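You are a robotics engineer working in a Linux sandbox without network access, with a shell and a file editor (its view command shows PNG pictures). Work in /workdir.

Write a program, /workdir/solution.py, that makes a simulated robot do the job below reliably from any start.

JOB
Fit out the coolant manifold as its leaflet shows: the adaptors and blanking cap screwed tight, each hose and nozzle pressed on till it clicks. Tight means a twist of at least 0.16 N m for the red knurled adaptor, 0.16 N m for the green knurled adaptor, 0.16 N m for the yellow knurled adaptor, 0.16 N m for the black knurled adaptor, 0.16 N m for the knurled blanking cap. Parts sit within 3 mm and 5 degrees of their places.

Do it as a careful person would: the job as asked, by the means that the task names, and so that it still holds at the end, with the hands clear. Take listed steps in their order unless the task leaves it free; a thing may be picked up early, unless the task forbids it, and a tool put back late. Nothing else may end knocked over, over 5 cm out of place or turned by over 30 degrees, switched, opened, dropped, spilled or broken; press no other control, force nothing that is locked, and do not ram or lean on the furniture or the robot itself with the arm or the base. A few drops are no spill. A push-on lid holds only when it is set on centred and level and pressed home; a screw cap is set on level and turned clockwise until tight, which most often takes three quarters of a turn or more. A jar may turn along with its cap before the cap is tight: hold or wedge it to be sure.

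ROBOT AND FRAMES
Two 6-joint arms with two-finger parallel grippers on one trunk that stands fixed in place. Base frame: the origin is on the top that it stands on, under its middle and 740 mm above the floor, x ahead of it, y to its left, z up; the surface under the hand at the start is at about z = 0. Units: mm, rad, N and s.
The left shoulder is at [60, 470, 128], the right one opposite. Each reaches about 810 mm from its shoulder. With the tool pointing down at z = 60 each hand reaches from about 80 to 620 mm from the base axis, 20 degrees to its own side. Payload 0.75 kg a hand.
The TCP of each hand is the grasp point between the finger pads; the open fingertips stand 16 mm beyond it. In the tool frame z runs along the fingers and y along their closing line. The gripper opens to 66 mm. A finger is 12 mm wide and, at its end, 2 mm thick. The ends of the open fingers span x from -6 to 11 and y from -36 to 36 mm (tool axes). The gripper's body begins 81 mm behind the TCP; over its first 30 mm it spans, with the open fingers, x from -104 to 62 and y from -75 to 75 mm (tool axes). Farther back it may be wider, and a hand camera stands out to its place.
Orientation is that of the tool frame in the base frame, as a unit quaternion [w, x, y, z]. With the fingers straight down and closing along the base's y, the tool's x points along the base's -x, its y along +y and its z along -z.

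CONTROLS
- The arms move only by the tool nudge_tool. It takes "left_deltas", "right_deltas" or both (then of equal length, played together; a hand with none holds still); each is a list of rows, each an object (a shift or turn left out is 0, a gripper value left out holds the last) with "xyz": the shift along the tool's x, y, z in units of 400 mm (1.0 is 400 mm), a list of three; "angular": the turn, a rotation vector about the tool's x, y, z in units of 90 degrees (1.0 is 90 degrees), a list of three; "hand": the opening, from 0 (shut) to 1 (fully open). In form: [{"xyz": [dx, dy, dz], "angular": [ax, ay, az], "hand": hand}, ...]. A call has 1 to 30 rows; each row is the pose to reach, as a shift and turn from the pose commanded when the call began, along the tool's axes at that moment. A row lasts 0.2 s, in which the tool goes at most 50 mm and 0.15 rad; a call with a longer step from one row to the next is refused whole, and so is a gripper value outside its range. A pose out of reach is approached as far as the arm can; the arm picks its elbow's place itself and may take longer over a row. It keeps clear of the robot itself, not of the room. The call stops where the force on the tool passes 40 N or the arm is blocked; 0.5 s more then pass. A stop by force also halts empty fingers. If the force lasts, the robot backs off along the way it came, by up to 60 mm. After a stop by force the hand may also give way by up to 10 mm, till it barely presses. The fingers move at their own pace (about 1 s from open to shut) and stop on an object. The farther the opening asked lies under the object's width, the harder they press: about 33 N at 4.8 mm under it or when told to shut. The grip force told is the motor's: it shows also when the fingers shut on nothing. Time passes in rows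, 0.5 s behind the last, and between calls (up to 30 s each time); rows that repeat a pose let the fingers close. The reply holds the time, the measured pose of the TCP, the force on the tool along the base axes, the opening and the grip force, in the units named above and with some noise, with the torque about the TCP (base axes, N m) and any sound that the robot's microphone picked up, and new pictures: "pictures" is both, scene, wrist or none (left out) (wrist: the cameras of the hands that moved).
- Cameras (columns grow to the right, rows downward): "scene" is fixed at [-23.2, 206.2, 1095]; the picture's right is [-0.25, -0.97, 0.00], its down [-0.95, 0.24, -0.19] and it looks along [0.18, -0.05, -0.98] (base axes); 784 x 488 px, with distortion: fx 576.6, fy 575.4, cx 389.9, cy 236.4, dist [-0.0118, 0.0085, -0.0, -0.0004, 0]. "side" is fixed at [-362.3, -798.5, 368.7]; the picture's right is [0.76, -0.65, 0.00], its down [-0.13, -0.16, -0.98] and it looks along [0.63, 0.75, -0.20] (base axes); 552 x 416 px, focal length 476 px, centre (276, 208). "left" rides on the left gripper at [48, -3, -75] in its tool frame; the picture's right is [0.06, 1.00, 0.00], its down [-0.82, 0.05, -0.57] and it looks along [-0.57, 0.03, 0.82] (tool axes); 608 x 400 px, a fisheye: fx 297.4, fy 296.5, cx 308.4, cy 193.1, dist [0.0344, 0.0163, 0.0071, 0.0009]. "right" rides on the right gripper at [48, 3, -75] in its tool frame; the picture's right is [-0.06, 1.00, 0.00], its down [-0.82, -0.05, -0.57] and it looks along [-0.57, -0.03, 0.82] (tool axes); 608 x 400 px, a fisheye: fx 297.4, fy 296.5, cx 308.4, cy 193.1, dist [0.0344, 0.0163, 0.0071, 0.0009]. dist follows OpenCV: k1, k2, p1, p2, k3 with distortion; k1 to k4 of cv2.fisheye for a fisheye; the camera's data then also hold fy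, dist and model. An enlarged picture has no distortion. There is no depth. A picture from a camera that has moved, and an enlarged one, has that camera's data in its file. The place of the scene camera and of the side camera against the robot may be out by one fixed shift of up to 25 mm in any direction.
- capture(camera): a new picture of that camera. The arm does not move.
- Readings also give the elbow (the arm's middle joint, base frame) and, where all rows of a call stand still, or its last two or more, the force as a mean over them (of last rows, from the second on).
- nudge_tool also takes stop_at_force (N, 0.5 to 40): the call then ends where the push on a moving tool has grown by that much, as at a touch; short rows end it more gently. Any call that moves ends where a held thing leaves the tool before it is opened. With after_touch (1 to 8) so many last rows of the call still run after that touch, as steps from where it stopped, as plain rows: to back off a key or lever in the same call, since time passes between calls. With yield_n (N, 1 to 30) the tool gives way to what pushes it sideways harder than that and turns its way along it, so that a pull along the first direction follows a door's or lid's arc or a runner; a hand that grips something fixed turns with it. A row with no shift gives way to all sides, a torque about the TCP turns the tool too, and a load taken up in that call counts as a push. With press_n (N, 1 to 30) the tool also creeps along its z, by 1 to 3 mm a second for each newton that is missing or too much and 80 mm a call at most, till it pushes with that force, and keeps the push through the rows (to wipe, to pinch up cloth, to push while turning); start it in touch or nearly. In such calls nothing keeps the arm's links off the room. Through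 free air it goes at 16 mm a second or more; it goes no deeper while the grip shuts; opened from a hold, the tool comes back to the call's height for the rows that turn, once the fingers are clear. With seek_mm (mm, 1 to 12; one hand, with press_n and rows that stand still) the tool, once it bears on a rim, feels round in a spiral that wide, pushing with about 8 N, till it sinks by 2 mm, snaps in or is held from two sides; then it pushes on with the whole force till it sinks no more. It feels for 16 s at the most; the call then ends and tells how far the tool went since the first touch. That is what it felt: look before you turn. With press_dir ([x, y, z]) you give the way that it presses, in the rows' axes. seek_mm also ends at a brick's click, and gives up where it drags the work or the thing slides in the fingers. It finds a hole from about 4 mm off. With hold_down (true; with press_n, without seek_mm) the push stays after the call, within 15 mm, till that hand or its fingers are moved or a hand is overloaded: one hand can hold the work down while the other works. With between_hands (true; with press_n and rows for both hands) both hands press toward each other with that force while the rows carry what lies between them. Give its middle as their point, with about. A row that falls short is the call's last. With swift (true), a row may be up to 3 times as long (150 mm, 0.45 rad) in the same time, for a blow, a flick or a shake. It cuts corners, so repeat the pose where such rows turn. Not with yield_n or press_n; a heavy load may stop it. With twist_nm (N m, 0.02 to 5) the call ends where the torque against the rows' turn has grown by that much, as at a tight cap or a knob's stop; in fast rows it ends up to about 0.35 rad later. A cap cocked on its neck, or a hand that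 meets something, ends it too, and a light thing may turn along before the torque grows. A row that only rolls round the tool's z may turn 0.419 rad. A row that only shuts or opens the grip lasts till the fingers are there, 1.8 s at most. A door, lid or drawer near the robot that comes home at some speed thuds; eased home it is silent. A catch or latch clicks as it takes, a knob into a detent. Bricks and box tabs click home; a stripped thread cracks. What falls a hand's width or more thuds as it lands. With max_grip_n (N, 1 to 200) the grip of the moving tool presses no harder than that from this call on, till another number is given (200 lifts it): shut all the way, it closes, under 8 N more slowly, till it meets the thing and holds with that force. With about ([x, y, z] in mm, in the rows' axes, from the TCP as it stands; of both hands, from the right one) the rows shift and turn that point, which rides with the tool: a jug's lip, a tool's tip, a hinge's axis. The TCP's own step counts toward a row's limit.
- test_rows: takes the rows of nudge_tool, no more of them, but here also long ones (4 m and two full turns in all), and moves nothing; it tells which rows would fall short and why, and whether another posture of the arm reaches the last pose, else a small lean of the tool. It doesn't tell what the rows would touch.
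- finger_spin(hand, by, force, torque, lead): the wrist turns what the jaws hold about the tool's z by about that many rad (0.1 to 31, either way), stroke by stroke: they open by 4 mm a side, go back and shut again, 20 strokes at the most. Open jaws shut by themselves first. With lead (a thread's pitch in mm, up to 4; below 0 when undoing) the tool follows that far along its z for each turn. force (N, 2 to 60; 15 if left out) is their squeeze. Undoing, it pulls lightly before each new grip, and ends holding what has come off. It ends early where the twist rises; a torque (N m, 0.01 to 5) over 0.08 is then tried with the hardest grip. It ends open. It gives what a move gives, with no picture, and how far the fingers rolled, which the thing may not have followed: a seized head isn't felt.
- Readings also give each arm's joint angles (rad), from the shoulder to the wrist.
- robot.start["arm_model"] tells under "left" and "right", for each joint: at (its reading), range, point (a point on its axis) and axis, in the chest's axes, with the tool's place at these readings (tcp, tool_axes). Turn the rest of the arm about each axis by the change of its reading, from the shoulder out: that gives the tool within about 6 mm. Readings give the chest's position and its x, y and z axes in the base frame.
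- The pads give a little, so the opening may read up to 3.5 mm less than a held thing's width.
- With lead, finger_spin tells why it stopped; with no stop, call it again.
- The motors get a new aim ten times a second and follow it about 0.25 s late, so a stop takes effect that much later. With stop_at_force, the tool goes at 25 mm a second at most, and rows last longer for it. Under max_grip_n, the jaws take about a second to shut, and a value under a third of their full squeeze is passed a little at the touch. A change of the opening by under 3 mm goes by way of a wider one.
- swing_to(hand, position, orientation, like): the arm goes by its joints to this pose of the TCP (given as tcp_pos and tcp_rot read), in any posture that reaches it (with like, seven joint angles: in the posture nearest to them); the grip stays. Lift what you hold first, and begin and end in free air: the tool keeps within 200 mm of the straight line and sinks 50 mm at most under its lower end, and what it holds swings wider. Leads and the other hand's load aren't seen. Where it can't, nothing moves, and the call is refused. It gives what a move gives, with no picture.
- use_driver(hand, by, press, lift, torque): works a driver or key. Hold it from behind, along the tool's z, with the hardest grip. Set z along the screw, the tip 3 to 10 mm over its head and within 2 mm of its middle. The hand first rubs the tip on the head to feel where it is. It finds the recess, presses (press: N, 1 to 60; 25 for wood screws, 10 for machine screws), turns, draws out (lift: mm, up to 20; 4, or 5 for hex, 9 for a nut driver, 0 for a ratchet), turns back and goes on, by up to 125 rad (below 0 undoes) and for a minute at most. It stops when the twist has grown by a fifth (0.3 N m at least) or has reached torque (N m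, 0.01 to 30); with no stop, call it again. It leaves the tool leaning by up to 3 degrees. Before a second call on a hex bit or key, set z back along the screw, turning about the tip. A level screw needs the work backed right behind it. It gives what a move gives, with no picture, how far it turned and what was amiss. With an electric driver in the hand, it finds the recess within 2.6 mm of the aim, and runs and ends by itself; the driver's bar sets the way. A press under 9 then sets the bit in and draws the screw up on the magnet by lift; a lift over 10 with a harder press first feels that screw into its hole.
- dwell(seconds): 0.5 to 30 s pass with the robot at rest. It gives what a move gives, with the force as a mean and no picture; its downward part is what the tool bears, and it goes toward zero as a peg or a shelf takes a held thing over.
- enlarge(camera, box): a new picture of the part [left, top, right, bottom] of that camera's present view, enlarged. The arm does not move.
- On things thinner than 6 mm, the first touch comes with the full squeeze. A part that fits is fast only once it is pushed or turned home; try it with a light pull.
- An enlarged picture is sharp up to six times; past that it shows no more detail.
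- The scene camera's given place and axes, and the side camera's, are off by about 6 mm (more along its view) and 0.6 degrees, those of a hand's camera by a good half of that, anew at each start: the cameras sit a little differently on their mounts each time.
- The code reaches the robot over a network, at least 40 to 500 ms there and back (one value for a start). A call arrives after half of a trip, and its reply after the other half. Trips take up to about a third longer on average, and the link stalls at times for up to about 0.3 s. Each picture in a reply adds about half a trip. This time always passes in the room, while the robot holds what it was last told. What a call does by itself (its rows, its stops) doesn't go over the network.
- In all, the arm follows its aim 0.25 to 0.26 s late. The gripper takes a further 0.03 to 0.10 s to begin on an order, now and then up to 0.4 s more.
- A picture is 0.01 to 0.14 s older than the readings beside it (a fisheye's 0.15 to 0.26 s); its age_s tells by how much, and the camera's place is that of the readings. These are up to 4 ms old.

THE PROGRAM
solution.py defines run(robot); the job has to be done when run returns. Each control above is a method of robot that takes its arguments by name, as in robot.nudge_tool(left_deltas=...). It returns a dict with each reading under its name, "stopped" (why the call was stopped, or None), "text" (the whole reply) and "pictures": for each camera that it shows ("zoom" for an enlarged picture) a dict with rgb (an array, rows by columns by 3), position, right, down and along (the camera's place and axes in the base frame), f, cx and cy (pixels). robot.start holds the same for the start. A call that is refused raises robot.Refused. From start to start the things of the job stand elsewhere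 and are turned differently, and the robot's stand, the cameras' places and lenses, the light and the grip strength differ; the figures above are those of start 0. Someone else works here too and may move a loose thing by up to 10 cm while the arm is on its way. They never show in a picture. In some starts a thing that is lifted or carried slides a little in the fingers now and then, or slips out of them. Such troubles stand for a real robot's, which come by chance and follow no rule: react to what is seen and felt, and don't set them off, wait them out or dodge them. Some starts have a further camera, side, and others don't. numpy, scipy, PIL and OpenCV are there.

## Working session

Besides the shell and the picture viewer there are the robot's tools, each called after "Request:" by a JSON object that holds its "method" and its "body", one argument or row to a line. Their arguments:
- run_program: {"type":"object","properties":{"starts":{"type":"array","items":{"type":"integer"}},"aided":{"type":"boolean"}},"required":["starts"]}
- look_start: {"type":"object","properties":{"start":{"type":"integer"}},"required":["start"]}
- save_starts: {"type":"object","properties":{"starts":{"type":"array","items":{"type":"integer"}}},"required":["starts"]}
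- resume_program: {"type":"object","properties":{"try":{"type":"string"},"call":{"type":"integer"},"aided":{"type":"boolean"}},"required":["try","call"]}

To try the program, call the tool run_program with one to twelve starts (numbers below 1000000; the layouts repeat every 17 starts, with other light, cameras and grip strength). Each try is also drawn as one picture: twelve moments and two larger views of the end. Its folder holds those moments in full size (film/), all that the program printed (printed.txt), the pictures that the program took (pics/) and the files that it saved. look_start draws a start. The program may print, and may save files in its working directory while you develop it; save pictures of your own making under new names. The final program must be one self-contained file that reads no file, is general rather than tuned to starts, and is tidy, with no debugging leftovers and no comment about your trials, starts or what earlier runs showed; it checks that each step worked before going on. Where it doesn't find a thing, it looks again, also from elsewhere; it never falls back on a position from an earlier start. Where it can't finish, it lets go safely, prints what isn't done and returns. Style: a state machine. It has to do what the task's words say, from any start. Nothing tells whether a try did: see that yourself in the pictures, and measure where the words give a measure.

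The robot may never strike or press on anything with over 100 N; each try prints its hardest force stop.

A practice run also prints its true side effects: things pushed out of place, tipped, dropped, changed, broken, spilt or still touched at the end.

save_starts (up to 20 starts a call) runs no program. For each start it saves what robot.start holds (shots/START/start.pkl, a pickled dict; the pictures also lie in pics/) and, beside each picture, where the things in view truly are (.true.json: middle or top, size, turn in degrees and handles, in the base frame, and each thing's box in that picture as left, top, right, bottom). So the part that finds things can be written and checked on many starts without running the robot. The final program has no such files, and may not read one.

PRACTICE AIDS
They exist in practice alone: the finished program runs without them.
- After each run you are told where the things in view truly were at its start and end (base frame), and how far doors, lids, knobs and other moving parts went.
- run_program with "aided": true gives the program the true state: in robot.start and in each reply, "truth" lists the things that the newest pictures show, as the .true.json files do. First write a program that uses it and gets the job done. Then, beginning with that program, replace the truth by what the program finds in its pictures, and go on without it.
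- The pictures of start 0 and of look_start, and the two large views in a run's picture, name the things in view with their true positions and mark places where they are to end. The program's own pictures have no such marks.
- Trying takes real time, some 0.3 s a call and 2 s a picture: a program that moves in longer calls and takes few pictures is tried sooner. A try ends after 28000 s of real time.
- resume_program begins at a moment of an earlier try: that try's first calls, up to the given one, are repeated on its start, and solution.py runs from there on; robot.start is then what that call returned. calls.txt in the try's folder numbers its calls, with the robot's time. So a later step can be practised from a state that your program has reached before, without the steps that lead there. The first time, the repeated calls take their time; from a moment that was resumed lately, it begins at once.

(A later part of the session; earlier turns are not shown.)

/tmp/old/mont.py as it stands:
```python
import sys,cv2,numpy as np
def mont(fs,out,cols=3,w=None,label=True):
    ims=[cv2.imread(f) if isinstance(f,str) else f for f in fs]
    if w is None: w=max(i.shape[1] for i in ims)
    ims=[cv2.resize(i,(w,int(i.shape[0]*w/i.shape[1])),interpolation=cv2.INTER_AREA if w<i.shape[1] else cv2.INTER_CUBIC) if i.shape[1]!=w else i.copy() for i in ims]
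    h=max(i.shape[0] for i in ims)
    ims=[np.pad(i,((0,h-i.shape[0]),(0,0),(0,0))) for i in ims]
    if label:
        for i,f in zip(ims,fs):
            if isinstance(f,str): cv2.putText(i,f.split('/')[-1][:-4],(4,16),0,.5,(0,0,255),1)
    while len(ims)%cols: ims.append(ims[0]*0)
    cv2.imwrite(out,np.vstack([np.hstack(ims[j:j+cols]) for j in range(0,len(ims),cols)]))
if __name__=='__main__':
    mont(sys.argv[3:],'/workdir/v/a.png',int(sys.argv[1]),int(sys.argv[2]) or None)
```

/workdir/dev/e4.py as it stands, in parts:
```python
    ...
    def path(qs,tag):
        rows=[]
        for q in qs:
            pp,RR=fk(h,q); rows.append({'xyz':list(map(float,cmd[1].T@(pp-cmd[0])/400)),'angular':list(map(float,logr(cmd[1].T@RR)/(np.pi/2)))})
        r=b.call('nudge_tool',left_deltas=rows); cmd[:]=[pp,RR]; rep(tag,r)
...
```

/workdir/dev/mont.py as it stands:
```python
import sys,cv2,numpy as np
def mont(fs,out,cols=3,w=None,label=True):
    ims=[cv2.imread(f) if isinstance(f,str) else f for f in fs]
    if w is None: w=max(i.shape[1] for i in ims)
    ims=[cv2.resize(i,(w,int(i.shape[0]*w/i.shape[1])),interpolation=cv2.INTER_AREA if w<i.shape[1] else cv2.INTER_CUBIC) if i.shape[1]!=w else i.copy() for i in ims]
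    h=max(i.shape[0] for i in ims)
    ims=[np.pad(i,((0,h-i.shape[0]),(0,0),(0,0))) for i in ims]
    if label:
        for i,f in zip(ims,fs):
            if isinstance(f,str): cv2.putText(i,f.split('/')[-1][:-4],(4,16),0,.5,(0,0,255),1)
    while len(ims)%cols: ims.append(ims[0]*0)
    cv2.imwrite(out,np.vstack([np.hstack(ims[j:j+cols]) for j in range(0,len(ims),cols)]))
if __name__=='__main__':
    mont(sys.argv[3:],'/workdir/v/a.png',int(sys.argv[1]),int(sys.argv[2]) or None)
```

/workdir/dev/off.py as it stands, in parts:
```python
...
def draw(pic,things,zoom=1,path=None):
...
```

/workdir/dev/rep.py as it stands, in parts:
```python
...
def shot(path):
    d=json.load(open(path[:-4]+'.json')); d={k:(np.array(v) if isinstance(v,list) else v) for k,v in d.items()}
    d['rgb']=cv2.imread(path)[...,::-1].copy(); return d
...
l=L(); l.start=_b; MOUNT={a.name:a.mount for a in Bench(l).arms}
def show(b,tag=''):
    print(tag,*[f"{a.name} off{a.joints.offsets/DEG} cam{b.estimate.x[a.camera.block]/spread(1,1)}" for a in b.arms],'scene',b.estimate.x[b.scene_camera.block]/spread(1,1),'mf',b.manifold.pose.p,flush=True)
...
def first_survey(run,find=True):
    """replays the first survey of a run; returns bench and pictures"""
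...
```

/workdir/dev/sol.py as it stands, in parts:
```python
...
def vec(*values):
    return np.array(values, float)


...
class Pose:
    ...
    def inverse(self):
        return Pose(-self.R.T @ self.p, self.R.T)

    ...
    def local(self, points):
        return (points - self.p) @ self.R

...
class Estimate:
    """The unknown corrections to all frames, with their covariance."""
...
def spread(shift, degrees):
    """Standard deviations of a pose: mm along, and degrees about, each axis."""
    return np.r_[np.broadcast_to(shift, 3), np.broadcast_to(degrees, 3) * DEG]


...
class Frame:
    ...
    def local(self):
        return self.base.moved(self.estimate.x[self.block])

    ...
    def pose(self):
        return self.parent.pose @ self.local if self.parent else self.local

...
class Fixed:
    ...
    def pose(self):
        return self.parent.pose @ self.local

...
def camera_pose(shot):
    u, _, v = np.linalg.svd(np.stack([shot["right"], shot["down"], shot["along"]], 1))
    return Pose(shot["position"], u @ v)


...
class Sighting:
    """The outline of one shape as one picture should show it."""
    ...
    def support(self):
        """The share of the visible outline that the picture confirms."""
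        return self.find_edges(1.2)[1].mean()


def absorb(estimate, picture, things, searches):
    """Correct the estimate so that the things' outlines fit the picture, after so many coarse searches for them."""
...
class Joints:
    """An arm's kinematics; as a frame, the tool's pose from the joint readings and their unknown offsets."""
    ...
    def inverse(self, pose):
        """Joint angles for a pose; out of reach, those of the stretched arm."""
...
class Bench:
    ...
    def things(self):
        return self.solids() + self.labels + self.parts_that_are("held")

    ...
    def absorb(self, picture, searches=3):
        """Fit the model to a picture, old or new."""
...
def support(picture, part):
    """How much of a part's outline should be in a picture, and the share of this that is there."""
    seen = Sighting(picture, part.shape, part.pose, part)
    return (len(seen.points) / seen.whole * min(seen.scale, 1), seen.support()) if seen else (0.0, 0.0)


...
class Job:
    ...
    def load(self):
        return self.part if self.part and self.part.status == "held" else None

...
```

View /workdir/runs/045_start143/film.png

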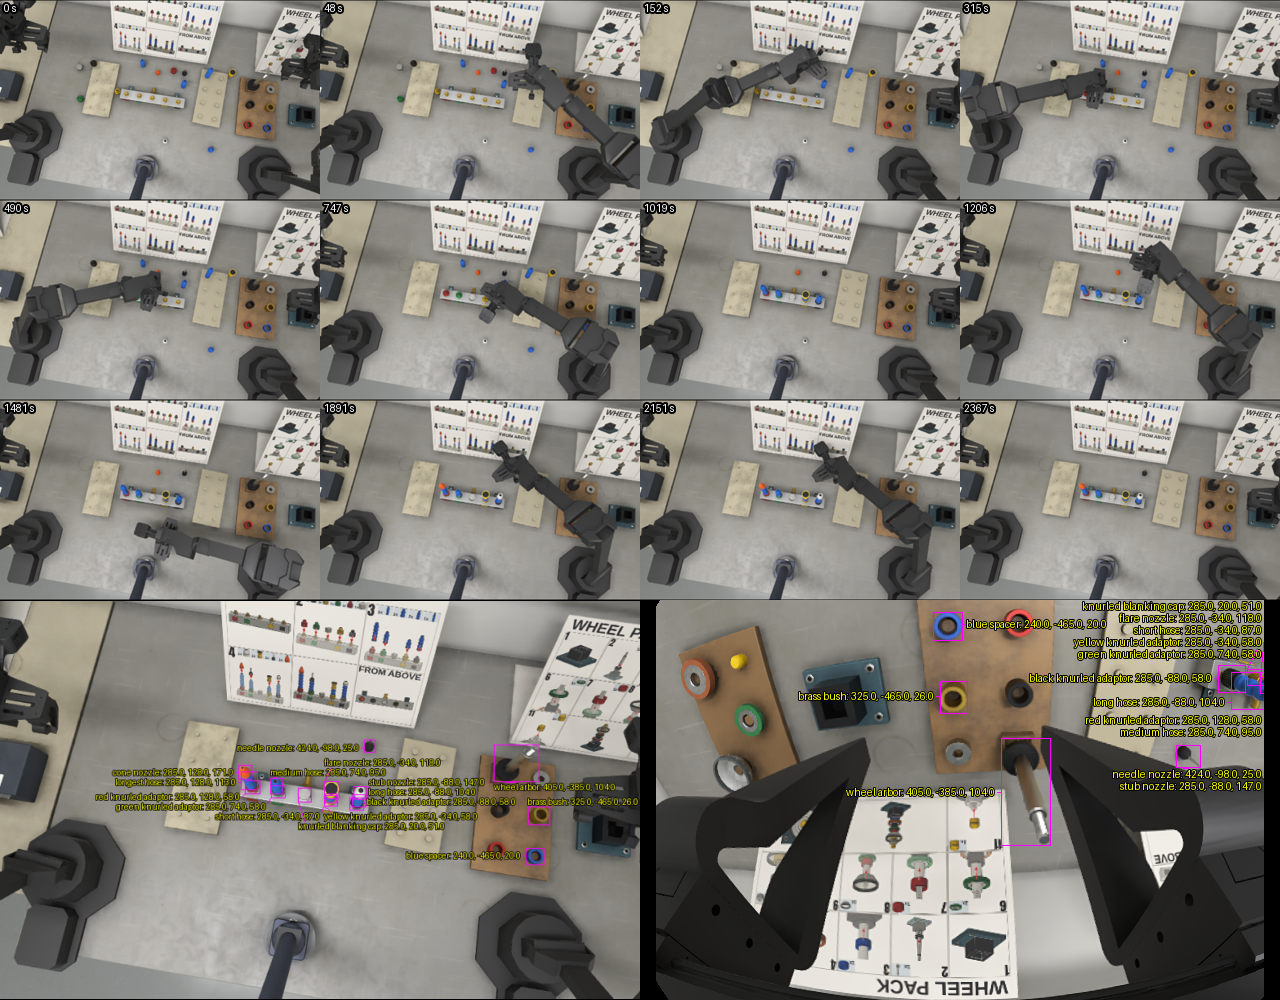

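```bash
cd /workdir/runs/045_start143/pics; python3 /workdir/dev/mont.py 3 608 $PWD/712_right.png $PWD/715_right.png $PWD/783_right.png $PWD/852_right.png $PWD/917_right.png $PWD/1115_right.png $PWD/1184_right.png $PWD/1260_right.png $PWD/1476_right.png; ls /workdir/v/a.png v/a.png 2>&1; cd /workdir; python3 - <<'P'
import sys; sys.path.insert(0,'dev')
from rep import *
for n in (712,715,780,783,847,852,914,917,1109,1115,1181,1184,1255,1260,1472,1476):
    s=shot(f'runs/045_start143/pics/{n}_right.png'); t=camera_pose(s)@MOUNT['right'].inverse()
    q=Joints(Estimate(),vec(60,-470,128.2)).inverse(t)
    print(n,t.p,t.axis,t.R[:,1],q)
P
```

```text
ls: cannot access 'v/a.png': No such file or directory
/workdir/v/a.png
712 [ 423.6 -102.7   78.4] [ 0.2  0.2 -1. ] [-0.6  0.8 -0. ] [ 0.8  0.5  1.5 -0.   1.   0.1]
715 [ 424.3 -102.9   32.8] [ 0.2  0.2 -1. ] [-0.6  0.8 -0. ] [ 0.8  0.5  1.5 -0.1  0.8  0.2]
780 [ 422.4 -103.1   73.7] [ 0.2  0.2 -1. ] [-0.7  0.7 -0. ] [ 0.8  0.4  1.5 -0.   1.   0. ]
783 [ 424.9 -103.6   30.3] [ 0.2  0.2 -1. ] [-0.7  0.7 -0. ] [ 0.8  0.5  1.5 -0.   0.8  0. ]
847 [ 421.8 -103.4   76. ] [ 0.2  0.2 -1. ] [-0.7  0.7 -0. ] [ 0.8  0.4  1.5 -0.   1.   0. ]
852 [ 424.1 -102.7   28.5] [ 0.2  0.2 -1. ] [-0.7  0.7 -0. ] [ 0.8  0.5  1.5 -0.   0.8 -0. ]
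914 [ 422.3 -102.2   77.5] [ 0.2  0.2 -1. ] [-0.7  0.7 -0. ] [ 0.8  0.4  1.5 -0.   1.  -0. ]
917 [ 425.2 -102.9   30.7] [ 0.2  0.2 -1. ] [-0.7  0.7 -0. ] [ 0.8  0.5  1.5 -0.   0.8  0. ]
1109 [ 425.  -102.7   76.2] [ 0.2  0.2 -1. ] [-0.8  0.7  0. ] [ 0.8  0.5  1.5  0.   1.  -0.1]
1115 [ 423.8 -102.5   30.8] [ 0.2  0.2 -1. ] [-0.8  0.6 -0. ] [ 0.8  0.5  1.5  0.   0.8 -0.1]
1181 [ 422.5 -103.3   76.1] [ 0.2  0.1 -1. ] [-0.6  0.8 -0. ] [ 0.8  0.5  1.5 -0.1  1.   0.2]
1184 [ 425.5 -103.3   30.3] [ 0.2  0.2 -1. ] [-0.6  0.8 -0. ] [ 0.8  0.5  1.5 -0.1  0.8  0.2]
1255 [ 422.1 -103.2   74.5] [ 0.2  0.2 -1. ] [-0.7  0.7 -0. ] [ 0.8  0.5  1.5 -0.   1.   0. ]
1260 [ 423.7 -102.8   32. ] [ 0.2  0.2 -1. ] [-0.7  0.7 -0. ] [ 0.8  0.5  1.5 -0.   0.8  0. ]
1472 [ 423.  -103.3   77.6] [ 0.2  0.2 -1. ] [-0.7  0.7 -0. ] [ 0.8  0.4  1.5 -0.   1.   0.1]
1476 [ 425.4 -103.2   31. ] [ 0.2  0.2 -1. ] [-0.7  0.7 -0. ] [ 0.8  0.5  1.5 -0.   0.8  0.1]
```

View /workdir/v/a.png

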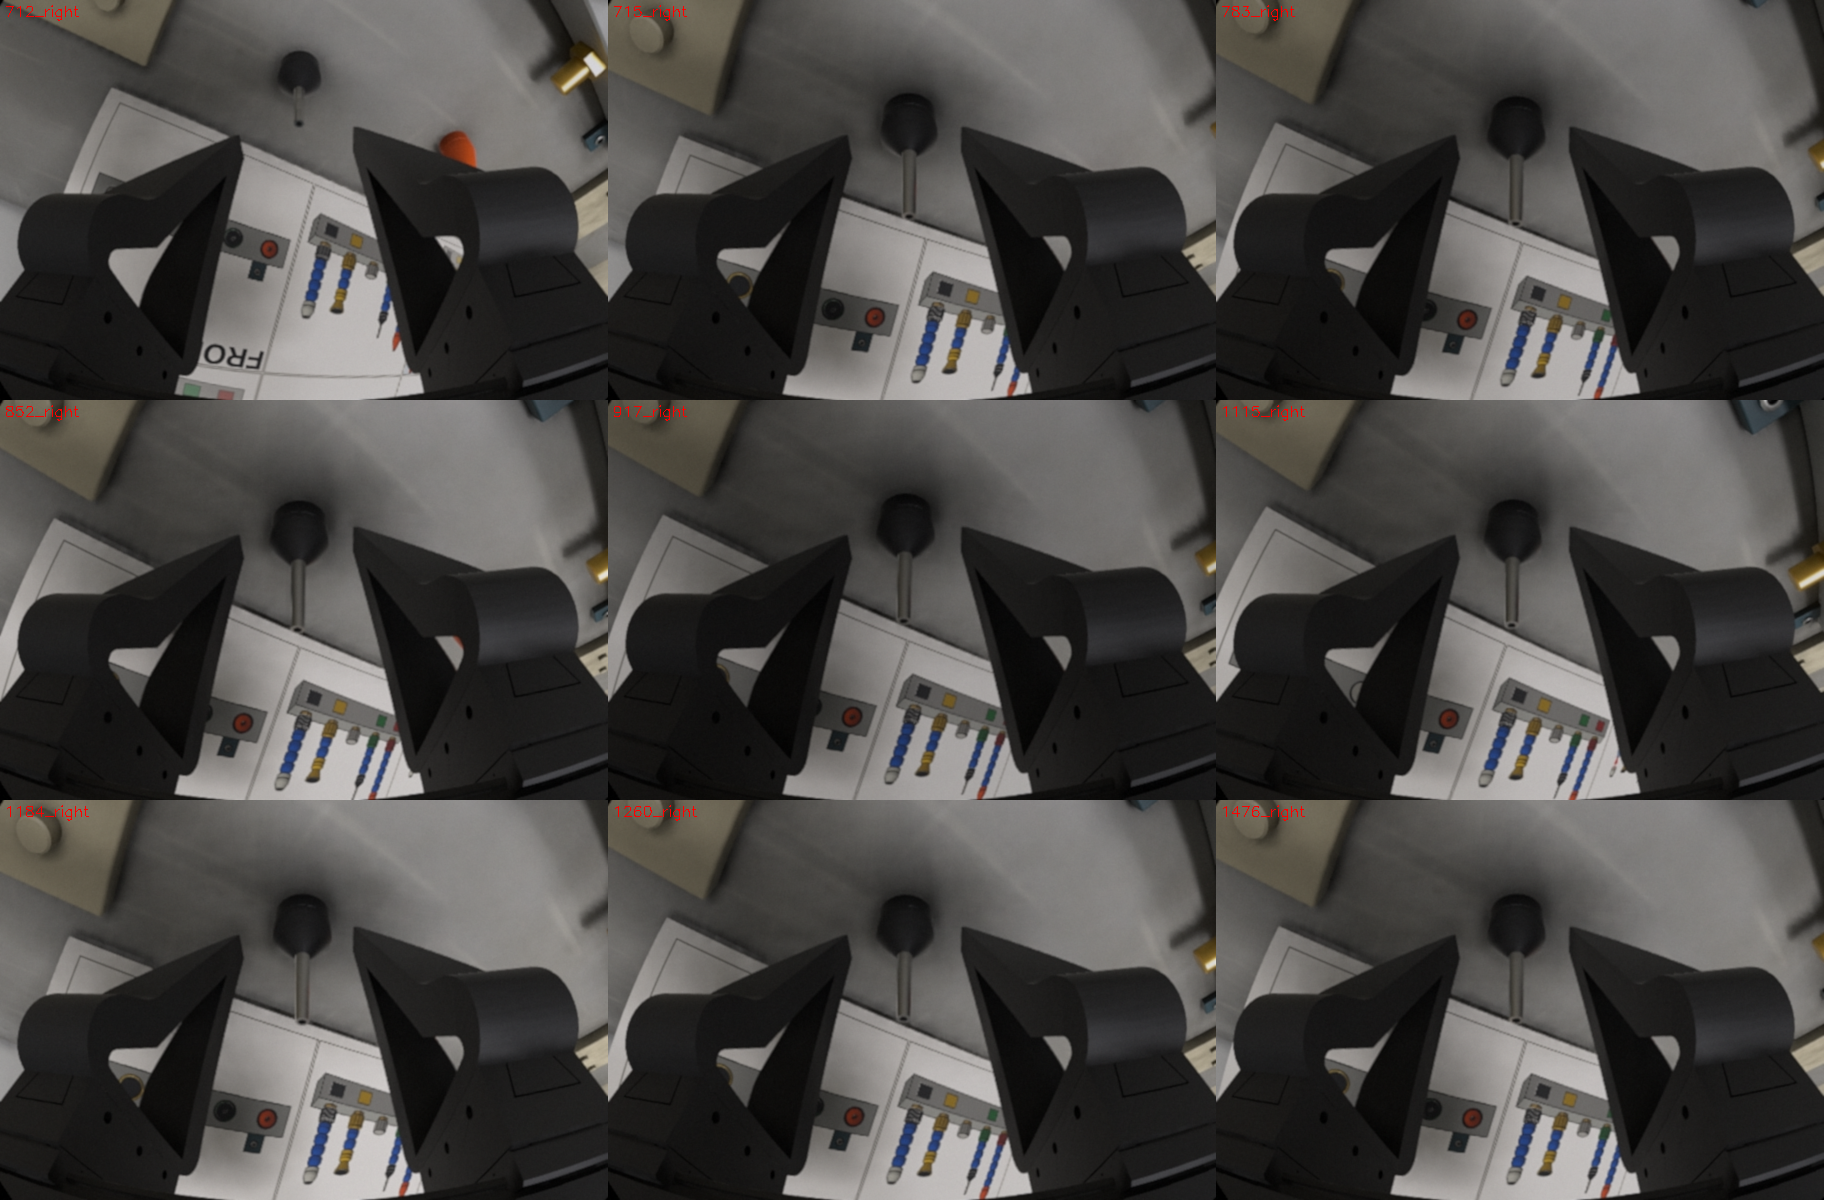

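```bash
cd /workdir; python3 - <<'P'
import sys; sys.path.insert(0,'dev')
from rep import *
import glob
for run in ('044_start126','045_start143'):
    fs=sorted(glob.glob(f'runs/{run}/pics/*.json'),key=lambda f:int(os.path.basename(f).split('_')[0]))
    fs=[f for f in fs if not os.path.basename(f).startswith('000') and 'true' not in f]
    calls=[l.split() for l in open(f'runs/{run}/calls.txt')]
    caps=[c for c in calls if c[3] in('capture','enlarge')]
    print(run,len(fs),len(caps))
    for f,c in zip(fs,caps):
        n,k=os.path.basename(f)[:-5].split('_')
        if k not in('left','right'):
            if k=='scene' and run.endswith('143'): print('  scene',n,'call',c[0],c[1])
            continue
        d={a:(np.array(v) if isinstance(v,list) else v) for a,v in json.load(open(f)).items()}
        t=camera_pose(d)@MOUNT[k].inverse()
        if np.linalg.norm(t.p[:2]-[424,-98])<25 and t.p[2]<100: print(n,k,'call',c[0],c[1],t.p,t.axis*100,t.R[:,0]*100)
P
sed -n 685,712p runs/045_start143/calls.txt
```

```text
044_start126 119 119
734 right call 682 1013.0 [ 424.3 -101.4   82.1] [ 16.9  18.6 -96.8] [-66.8 -70.  -25.1]
736 right call 684 1015.4 [ 423.1 -100.2   36.5] [ 17.6  19.4 -96.5] [-66.6 -69.8 -26.2]
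745 right call 693 1024.8 [ 423.6 -101.    74.7] [ 17.6  17.9 -96.8] [-67.3 -69.6 -25.1]
045_start143 330 330
  scene 003 call 3 5.0
712 right call 664 991.3 [ 423.6 -102.7   78.4] [ 19.1  15.4 -96.9] [-75.5 -60.9 -24.5]
715 right call 667 994.5 [ 424.3 -102.9   32.8] [ 20.8  16.1 -96.5] [-75.  -60.7 -26.3]
  scene 738 call 690 1019.1
780 right call 731 1118.2 [ 422.4 -103.1   73.7] [ 19.1  17.2 -96.6] [-69.7 -66.9 -25.7]
783 right call 734 1121.2 [ 424.9 -103.6   30.3] [ 19.8  17.5 -96.4] [-69.3 -67.  -26.4]
  scene 805 call 755 1144.0
847 right call 796 1242.3 [ 421.8 -103.4   76. ] [ 18.3  18.  -96.6] [-67.6 -69.  -25.7]
852 right call 801 1247.2 [ 424.1 -102.7   28.5] [ 18.7  18.1 -96.6] [-66.7 -69.8 -26. ]
  scene 871 call 820 1268.4
914 right call 862 1364.7 [ 422.3 -102.2   77.5] [ 18.1  17.7 -96.7] [-67.3 -69.5 -25.3]
917 right call 865 1367.8 [ 425.2 -102.9   30.7] [ 20.   18.  -96.3] [-67.6 -68.6 -26.8]
  scene 938 call 886 1389.9
1109 right call 1055 1640.5 [ 425.  -102.7   76.2] [ 16.7  19.8 -96.6] [-62.9 -73.3 -25.9]
1115 right call 1060 1645.5 [ 423.8 -102.5   30.8] [ 17.4  19.6 -96.5] [-62.6 -73.4 -26.2]
  scene 1137 call 1082 1669.1
1181 right call 1125 1762.5 [ 422.5 -103.3   76.1] [ 20.1  14.9 -96.8] [-75.6 -60.5 -25. ]
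1184 right call 1128 1765.9 [ 425.5 -103.3   30.3] [ 22.   16.4 -96.2] [-74.7 -60.6 -27.4]
  scene 1212 call 1156 1794.4
1255 right call 1199 1888.8 [ 422.1 -103.2   74.5] [ 18.1  17.  -96.9] [-68.4 -68.6 -24.8]
1260 right call 1203 1892.8 [ 423.7 -102.8   32. ] [ 19.   17.6 -96.6] [-68.4 -68.2 -25.9]
  scene 1286 call 1229 1919.6
1329 right call 1272 2012.3 [ 423.5 -104.5   78.1] [ 16.6  19.5 -96.7] [-60.4 -75.5 -25.6]
1331 right call 1274 2014.6 [ 426.4 -102.2   35.3] [ 18.   20.4 -96.2] [-60.3 -75.  -27.2]
  scene 1360 call 1302 2043.0
1403 right call 1345 2134.7 [ 420.5 -103.5   75.8] [ 19.1  15.9 -96.9] [-72.  -64.8 -24.8]
1406 right call 1348 2137.8 [ 426.1 -103.1   31.3] [ 20.8  17.7 -96.2] [-71.3 -64.6 -27.3]
  scene 1429 call 1370 2160.9
1472 right call 1413 2252.4 [ 423.  -103.3   77.6] [ 19.6  16.1 -96.7] [-71.4 -65.3 -25.3]
1476 right call 1417 2256.6 [ 425.4 -103.2   31. ] [ 20.4  17.3 -96.4] [-71.3 -64.8 -26.7]
  scene 1499 call 1439 2279.7
685 1009.6 s nudge_tool
686 1010.5 s nudge_tool
687 1011.3 s nudge_tool
688 1013.9 s nudge_tool
689 1019.0 s nudge_tool
690 1019.1 s capture
691 1019.3 s enlarge
692 1019.5 s enlarge
693 1019.6 s enlarge
694 1019.8 s enlarge
695 1020.0 s enlarge
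696 1020.1 s enlarge
697 1023.1 s nudge_tool
698 1025.4 s nudge_tool
699 1025.5 s capture
700 1028.0 s nudge_tool
701 1028.1 s capture
702 1031.4 s nudge_tool
703 1031.5 s capture
704 1036.9 s nudge_tool
705 1037.0 s capture
706 1042.9 s nudge_tool
707 1046.7 s nudge_tool
708 1046.8 s capture
709 1051.4 s nudge_tool
710 1051.5 s capture
711 1053.2 s nudge_tool
712 1058.0 s nudge_tool
```

```bash
cd /workdir; python3 dev/mont.py 2 900 /workdir/runs/044_start126/pics/736_right.png /workdir/runs/045_start143/pics/715_right.png /workdir/runs/044_start126/pics/734_right.png /workdir/runs/045_start143/pics/712_right.png; cat runs/044_start126/pics/736_right.json runs/045_start143/pics/715_right.json; sed -n 664,690p runs/045_start143/calls.txt | awk '{printf "%s:%s ",$1,$2}'
```

```text
{"position": [375.7, -146.2, 96.3], "right": [-0.6825, 0.7305, 0.023], "down": [0.4793, 0.4236, 0.7687], "along": [0.5518, 0.5356, -0.6393], "f": 297.4, "cx": 308.4, "cy": 193.1, "fy": 296.5, "dist": [0.0344, 0.0163, 0.0071, 0.0009], "model": "fisheye", "age_s": 0.2}{"position": [370.8, -141.8, 92.5], "right": [-0.5809, 0.8138, 0.0115], "down": [0.5244, 0.3635, 0.77], "along": [0.6224, 0.4534, -0.638], "f": 297.4, "cx": 308.4, "cy": 193.1, "fy": 296.5, "dist": [0.0344, 0.0163, 0.0071, 0.0009], "model": "fisheye", "age_s": 0.216}664:991.3 665:993.6 666:994.4 667:994.5 668:995.5 669:996.3 670:997.2 671:998.0 672:999.0 673:999.8 674:1000.6 675:1001.4 676:1002.2 677:1003.0 678:1003.9 679:1004.7 680:1005.5 681:1006.3 682:1007.1 683:1008.0 684:1008.8 685:1009.6 686:1010.5 687:1011.3 688:1013.9 689:1019.0 690:1019.1 
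```

View /workdir/v/a.png

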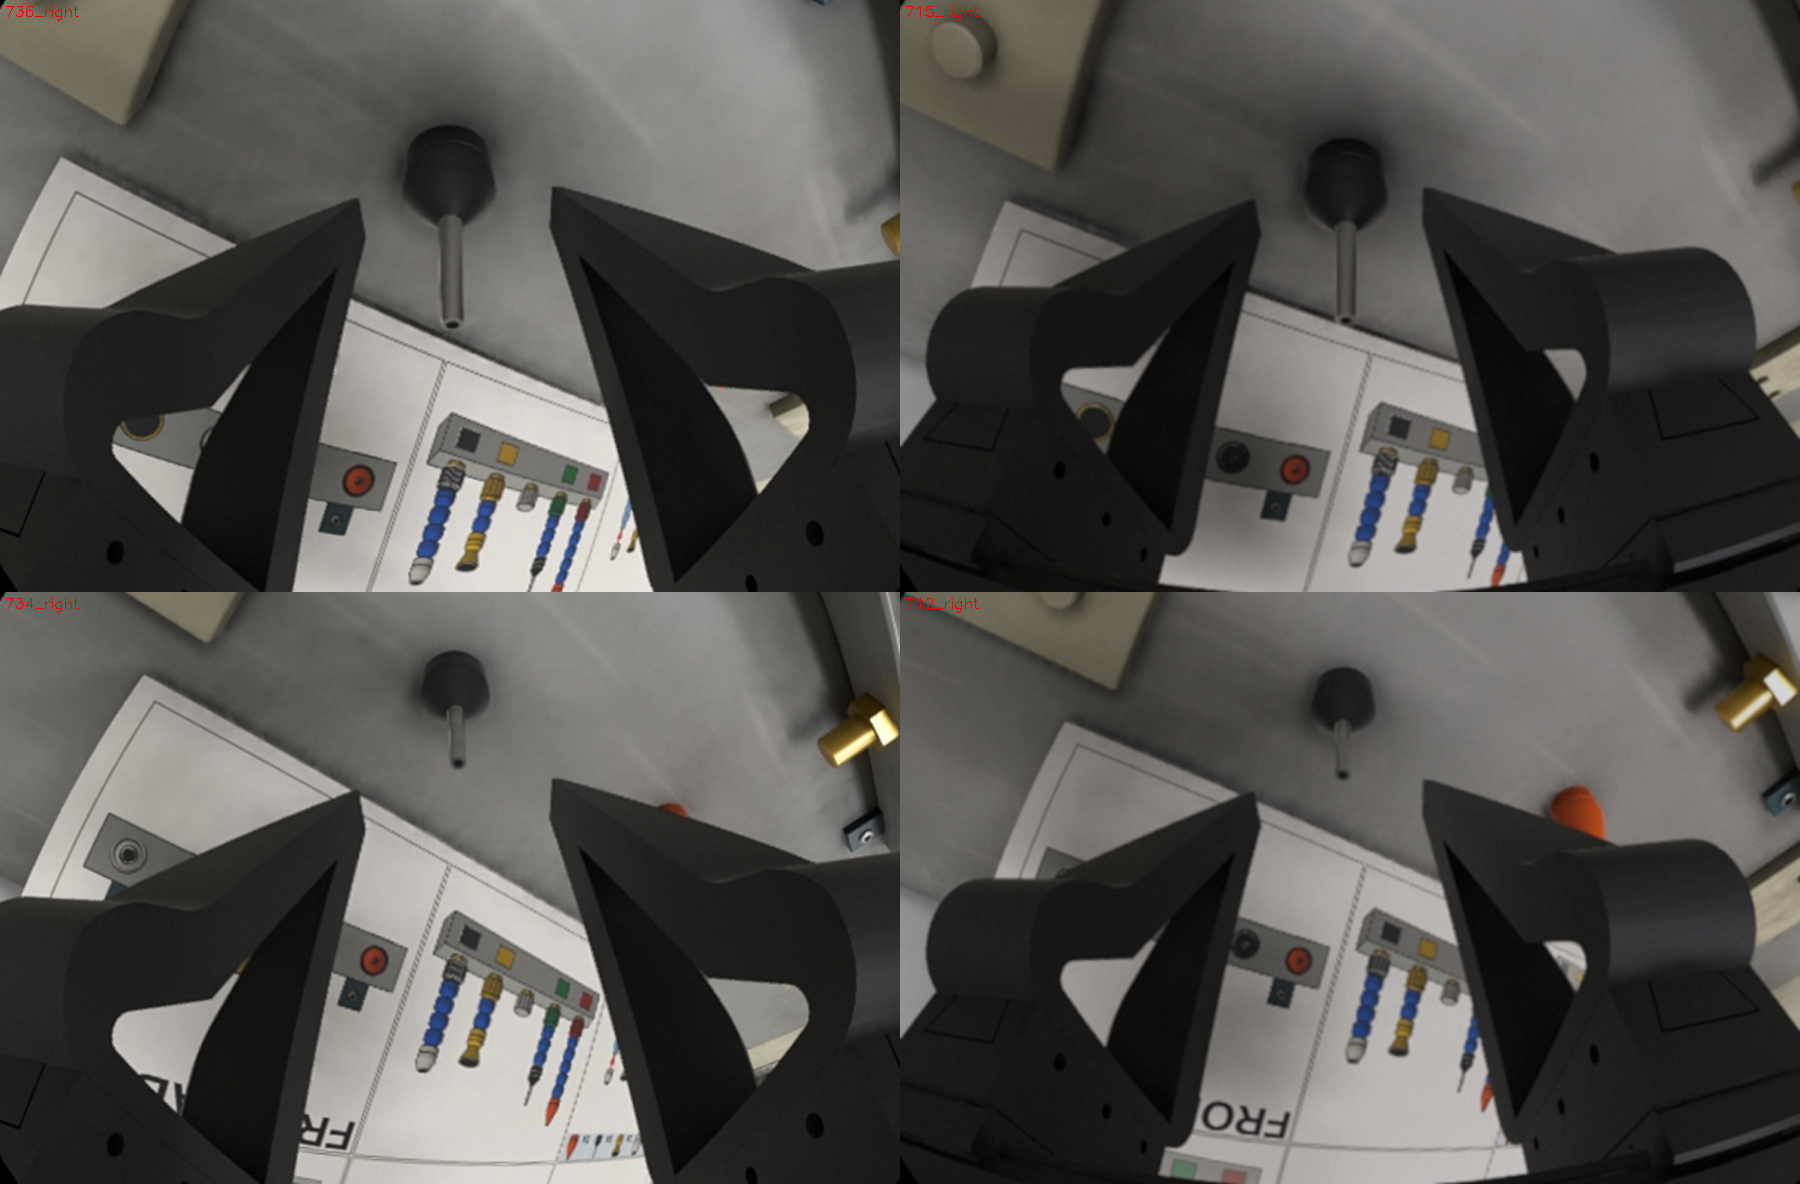

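```bash
cd /workdir; cat > dev/c1.py <<'P'
import sys; sys.path.insert(0,'/workdir/dev')
from rep import *
from off import draw
for run in sys.argv[1:]:
    b,pics=first_survey(run); show(b,run)
    for a in b.arms:
        ps=[p for p in pics if p.arm is a]
        print(a.name,'along view %.1f'%(b.estimate.x[a.camera.block][:3]@a.mount.axis),'fingers',b.estimate.x[a.fingers.block]/spread(1,1),[round(float(Sighting(p,OpenFingers,p.pose@p.camera.local.inverse()@a.fingers.local,a.fingers).support()),2) for p in ps])
    p=[p for p in pics if p.arm is b.arms[1]][3]; b.absorb(p,0)
    cv2.imwrite(f'v/f_{run}.png',draw(p,b.things()+[b.arms[1].fingers],2))
P
export OMP_NUM_THREADS=1 OPENBLAS_NUM_THREADS=1; (python3 dev/c1.py 045_start143 & python3 dev/c1.py 044_start126; wait)
```

```text
044_start126 left off[ 1.  -0.1  0.1 -0.5  2.4 -1.1] cam[ 0.3 -0.9  2.6 -0.1 -0.1 -0.1] right off[ 0.6  0.  -0.3 -0.7 -0.2  2.3] cam[-3.7 -0.2  3.9 -0.2  0.3  0.1] scene [ 9.7 -6.3  8.5  0.6  0.4  0.3] mf [282.8  21.7   0. ]
left along view 1.9 fingers [ 0.2  0.1 -0.1  0.  -0.   0. ] [0.99, 0.99, 0.98, 0.98, 0.96, 0.97]
right along view 5.3 fingers [ 0.2  0.2 -0.1 -0.1 -0.  -0. ] [0.92, 0.94, 0.95, 0.99, 0.98, 0.89, 0.92]
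045_start143 left off[ 0.9  0.1  0.5 -0.6  2.  -0.9] cam[-4.8 -0.7  2.7  0.   0.1 -0.6] right off[ 0.8  0.  -1.5 -0.7  1.1  3.6] cam[ 0.8  1.8 -1.8 -0.1 -0.  -0.9] scene [-3.9 10.2  3.8  0.2  0.4  0.3] mf [281.9  22.2  -0. ]
left along view 5.0 fingers [-0.4  0.7 -0.   0.  -0.1  0. ] [0.65, 0.67, 0.64, 0.65, 0.67, 0.63]
right along view -1.9 fingers [ 1.4  1.6 -0.2  0.1 -0.1  0.1] [0.57, 0.54, 0.59, 0.59, 0.56, 0.6, 0.58]
```

View /workdir/v/f_045_start143.png

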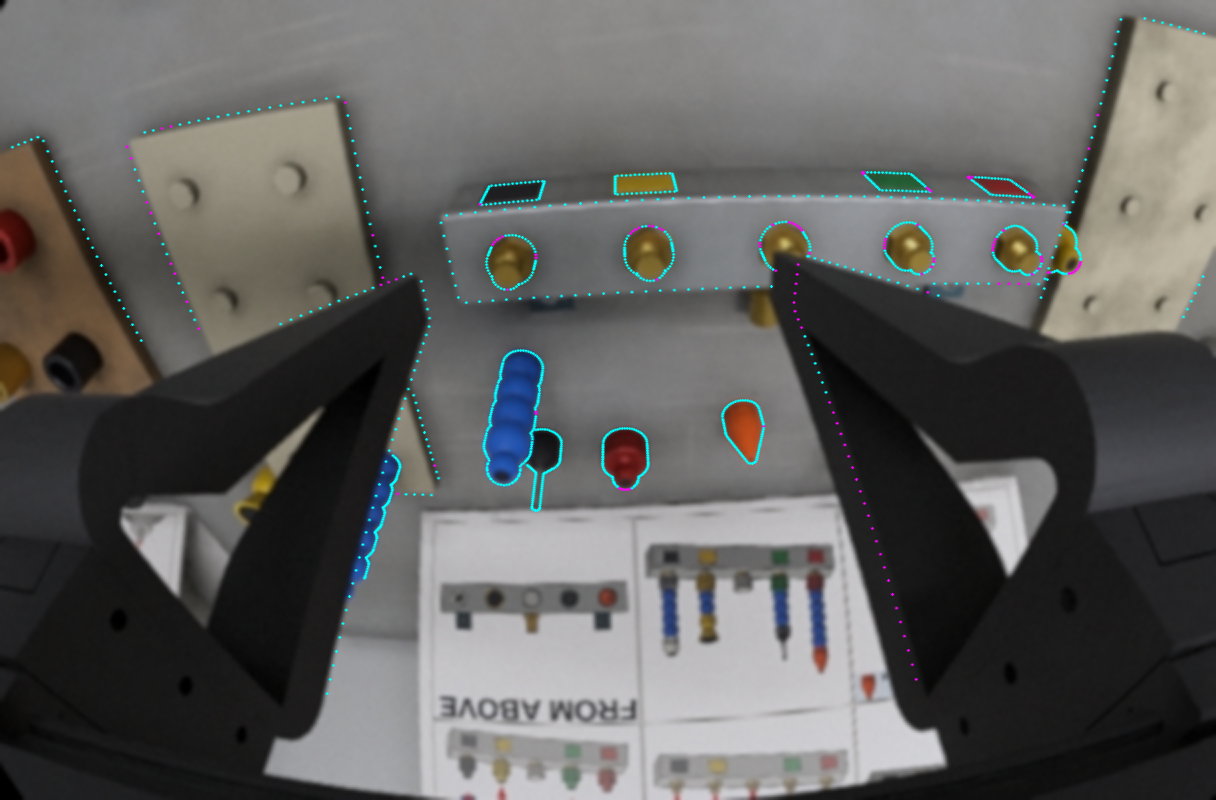

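```bash
cd /workdir; cat runs/045_start143/pics/000_right.json; echo; cat runs/044_start126/pics/000_right.json; echo;  cat runs/045_start143/pics/000_left.json; echo; grep -n "def draw" -A14 dev/off.py
```

```text
{"position": [348.0, -467.3, 279.4], "right": [0.055, 0.9985, -0.0022], "down": [0.8241, -0.0441, 0.5648], "along": [0.5638, -0.0329, -0.8253], "f": 297.4, "cx": 308.4, "cy": 193.1, "fy": 296.5, "dist": [0.0344, 0.0163, 0.0071, 0.0009], "model": "fisheye", "age_s": 0.216}
{"position": [348.9, -465.9, 279.6], "right": [0.0547, 0.9985, -0.0024], "down": [0.8256, -0.0438, 0.5626], "along": [0.5617, -0.0327, -0.8268], "f": 297.4, "cx": 308.4, "cy": 193.1, "fy": 296.5, "dist": [0.0344, 0.0163, 0.0071, 0.0009], "model": "fisheye", "age_s": 0.194}
{"position": [272.2, 381.9, 409.4], "right": [-0.0597, 0.9982, 0.0044], "down": [0.8221, 0.0466, 0.5675], "along": [0.5663, 0.0375, -0.8234], "f": 297.4, "cx": 308.4, "cy": 193.1, "fy": 296.5, "dist": [0.0344, 0.0163, 0.0071, 0.0009], "model": "fisheye", "age_s": 0.17}
12:def draw(pic,things,zoom=1,path=None):
13-    im=(cv2.cvtColor(pic.lab,cv2.COLOR_LAB2BGR)*255).clip(0,255).astype(np.uint8); im=cv2.resize(im,None,fx=zoom,fy=zoom,interpolation=cv2.INTER_CUBIC)
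14-    pic.put_in_view(things)
15-    for t in [t for t in things if t.shape.colour]:
16-        if t.parent is not None and pic.arm and t.parent is pic.arm.tool: pose=pic.pose@pic.camera.local.inverse()@t.local
17-        else: pose=t.pose
18-        s=Sighting(pic,t.shape,pose,t)
19-        if s:
20-            for u,w in zip(s.pixels,s.find_edges(1.2)[1]): cv2.circle(im,tuple(np.round(((u+.5)*zoom-.5)*16).astype(int)),12,(255,0,255) if w<.5 else (255,255,0),-1,cv2.LINE_AA,4)
21-    if path: cv2.imwrite(path,im)
22-    return im
23-class Fake: pass
24-def load(s):
25-    st,rec=pickle.load(open(glob.glob(f'/workdir/runs/00[89]_start{s}')[0]+'/rec.pkl','rb'))
26-    r=Fake(); r.start=st; truth={}
```

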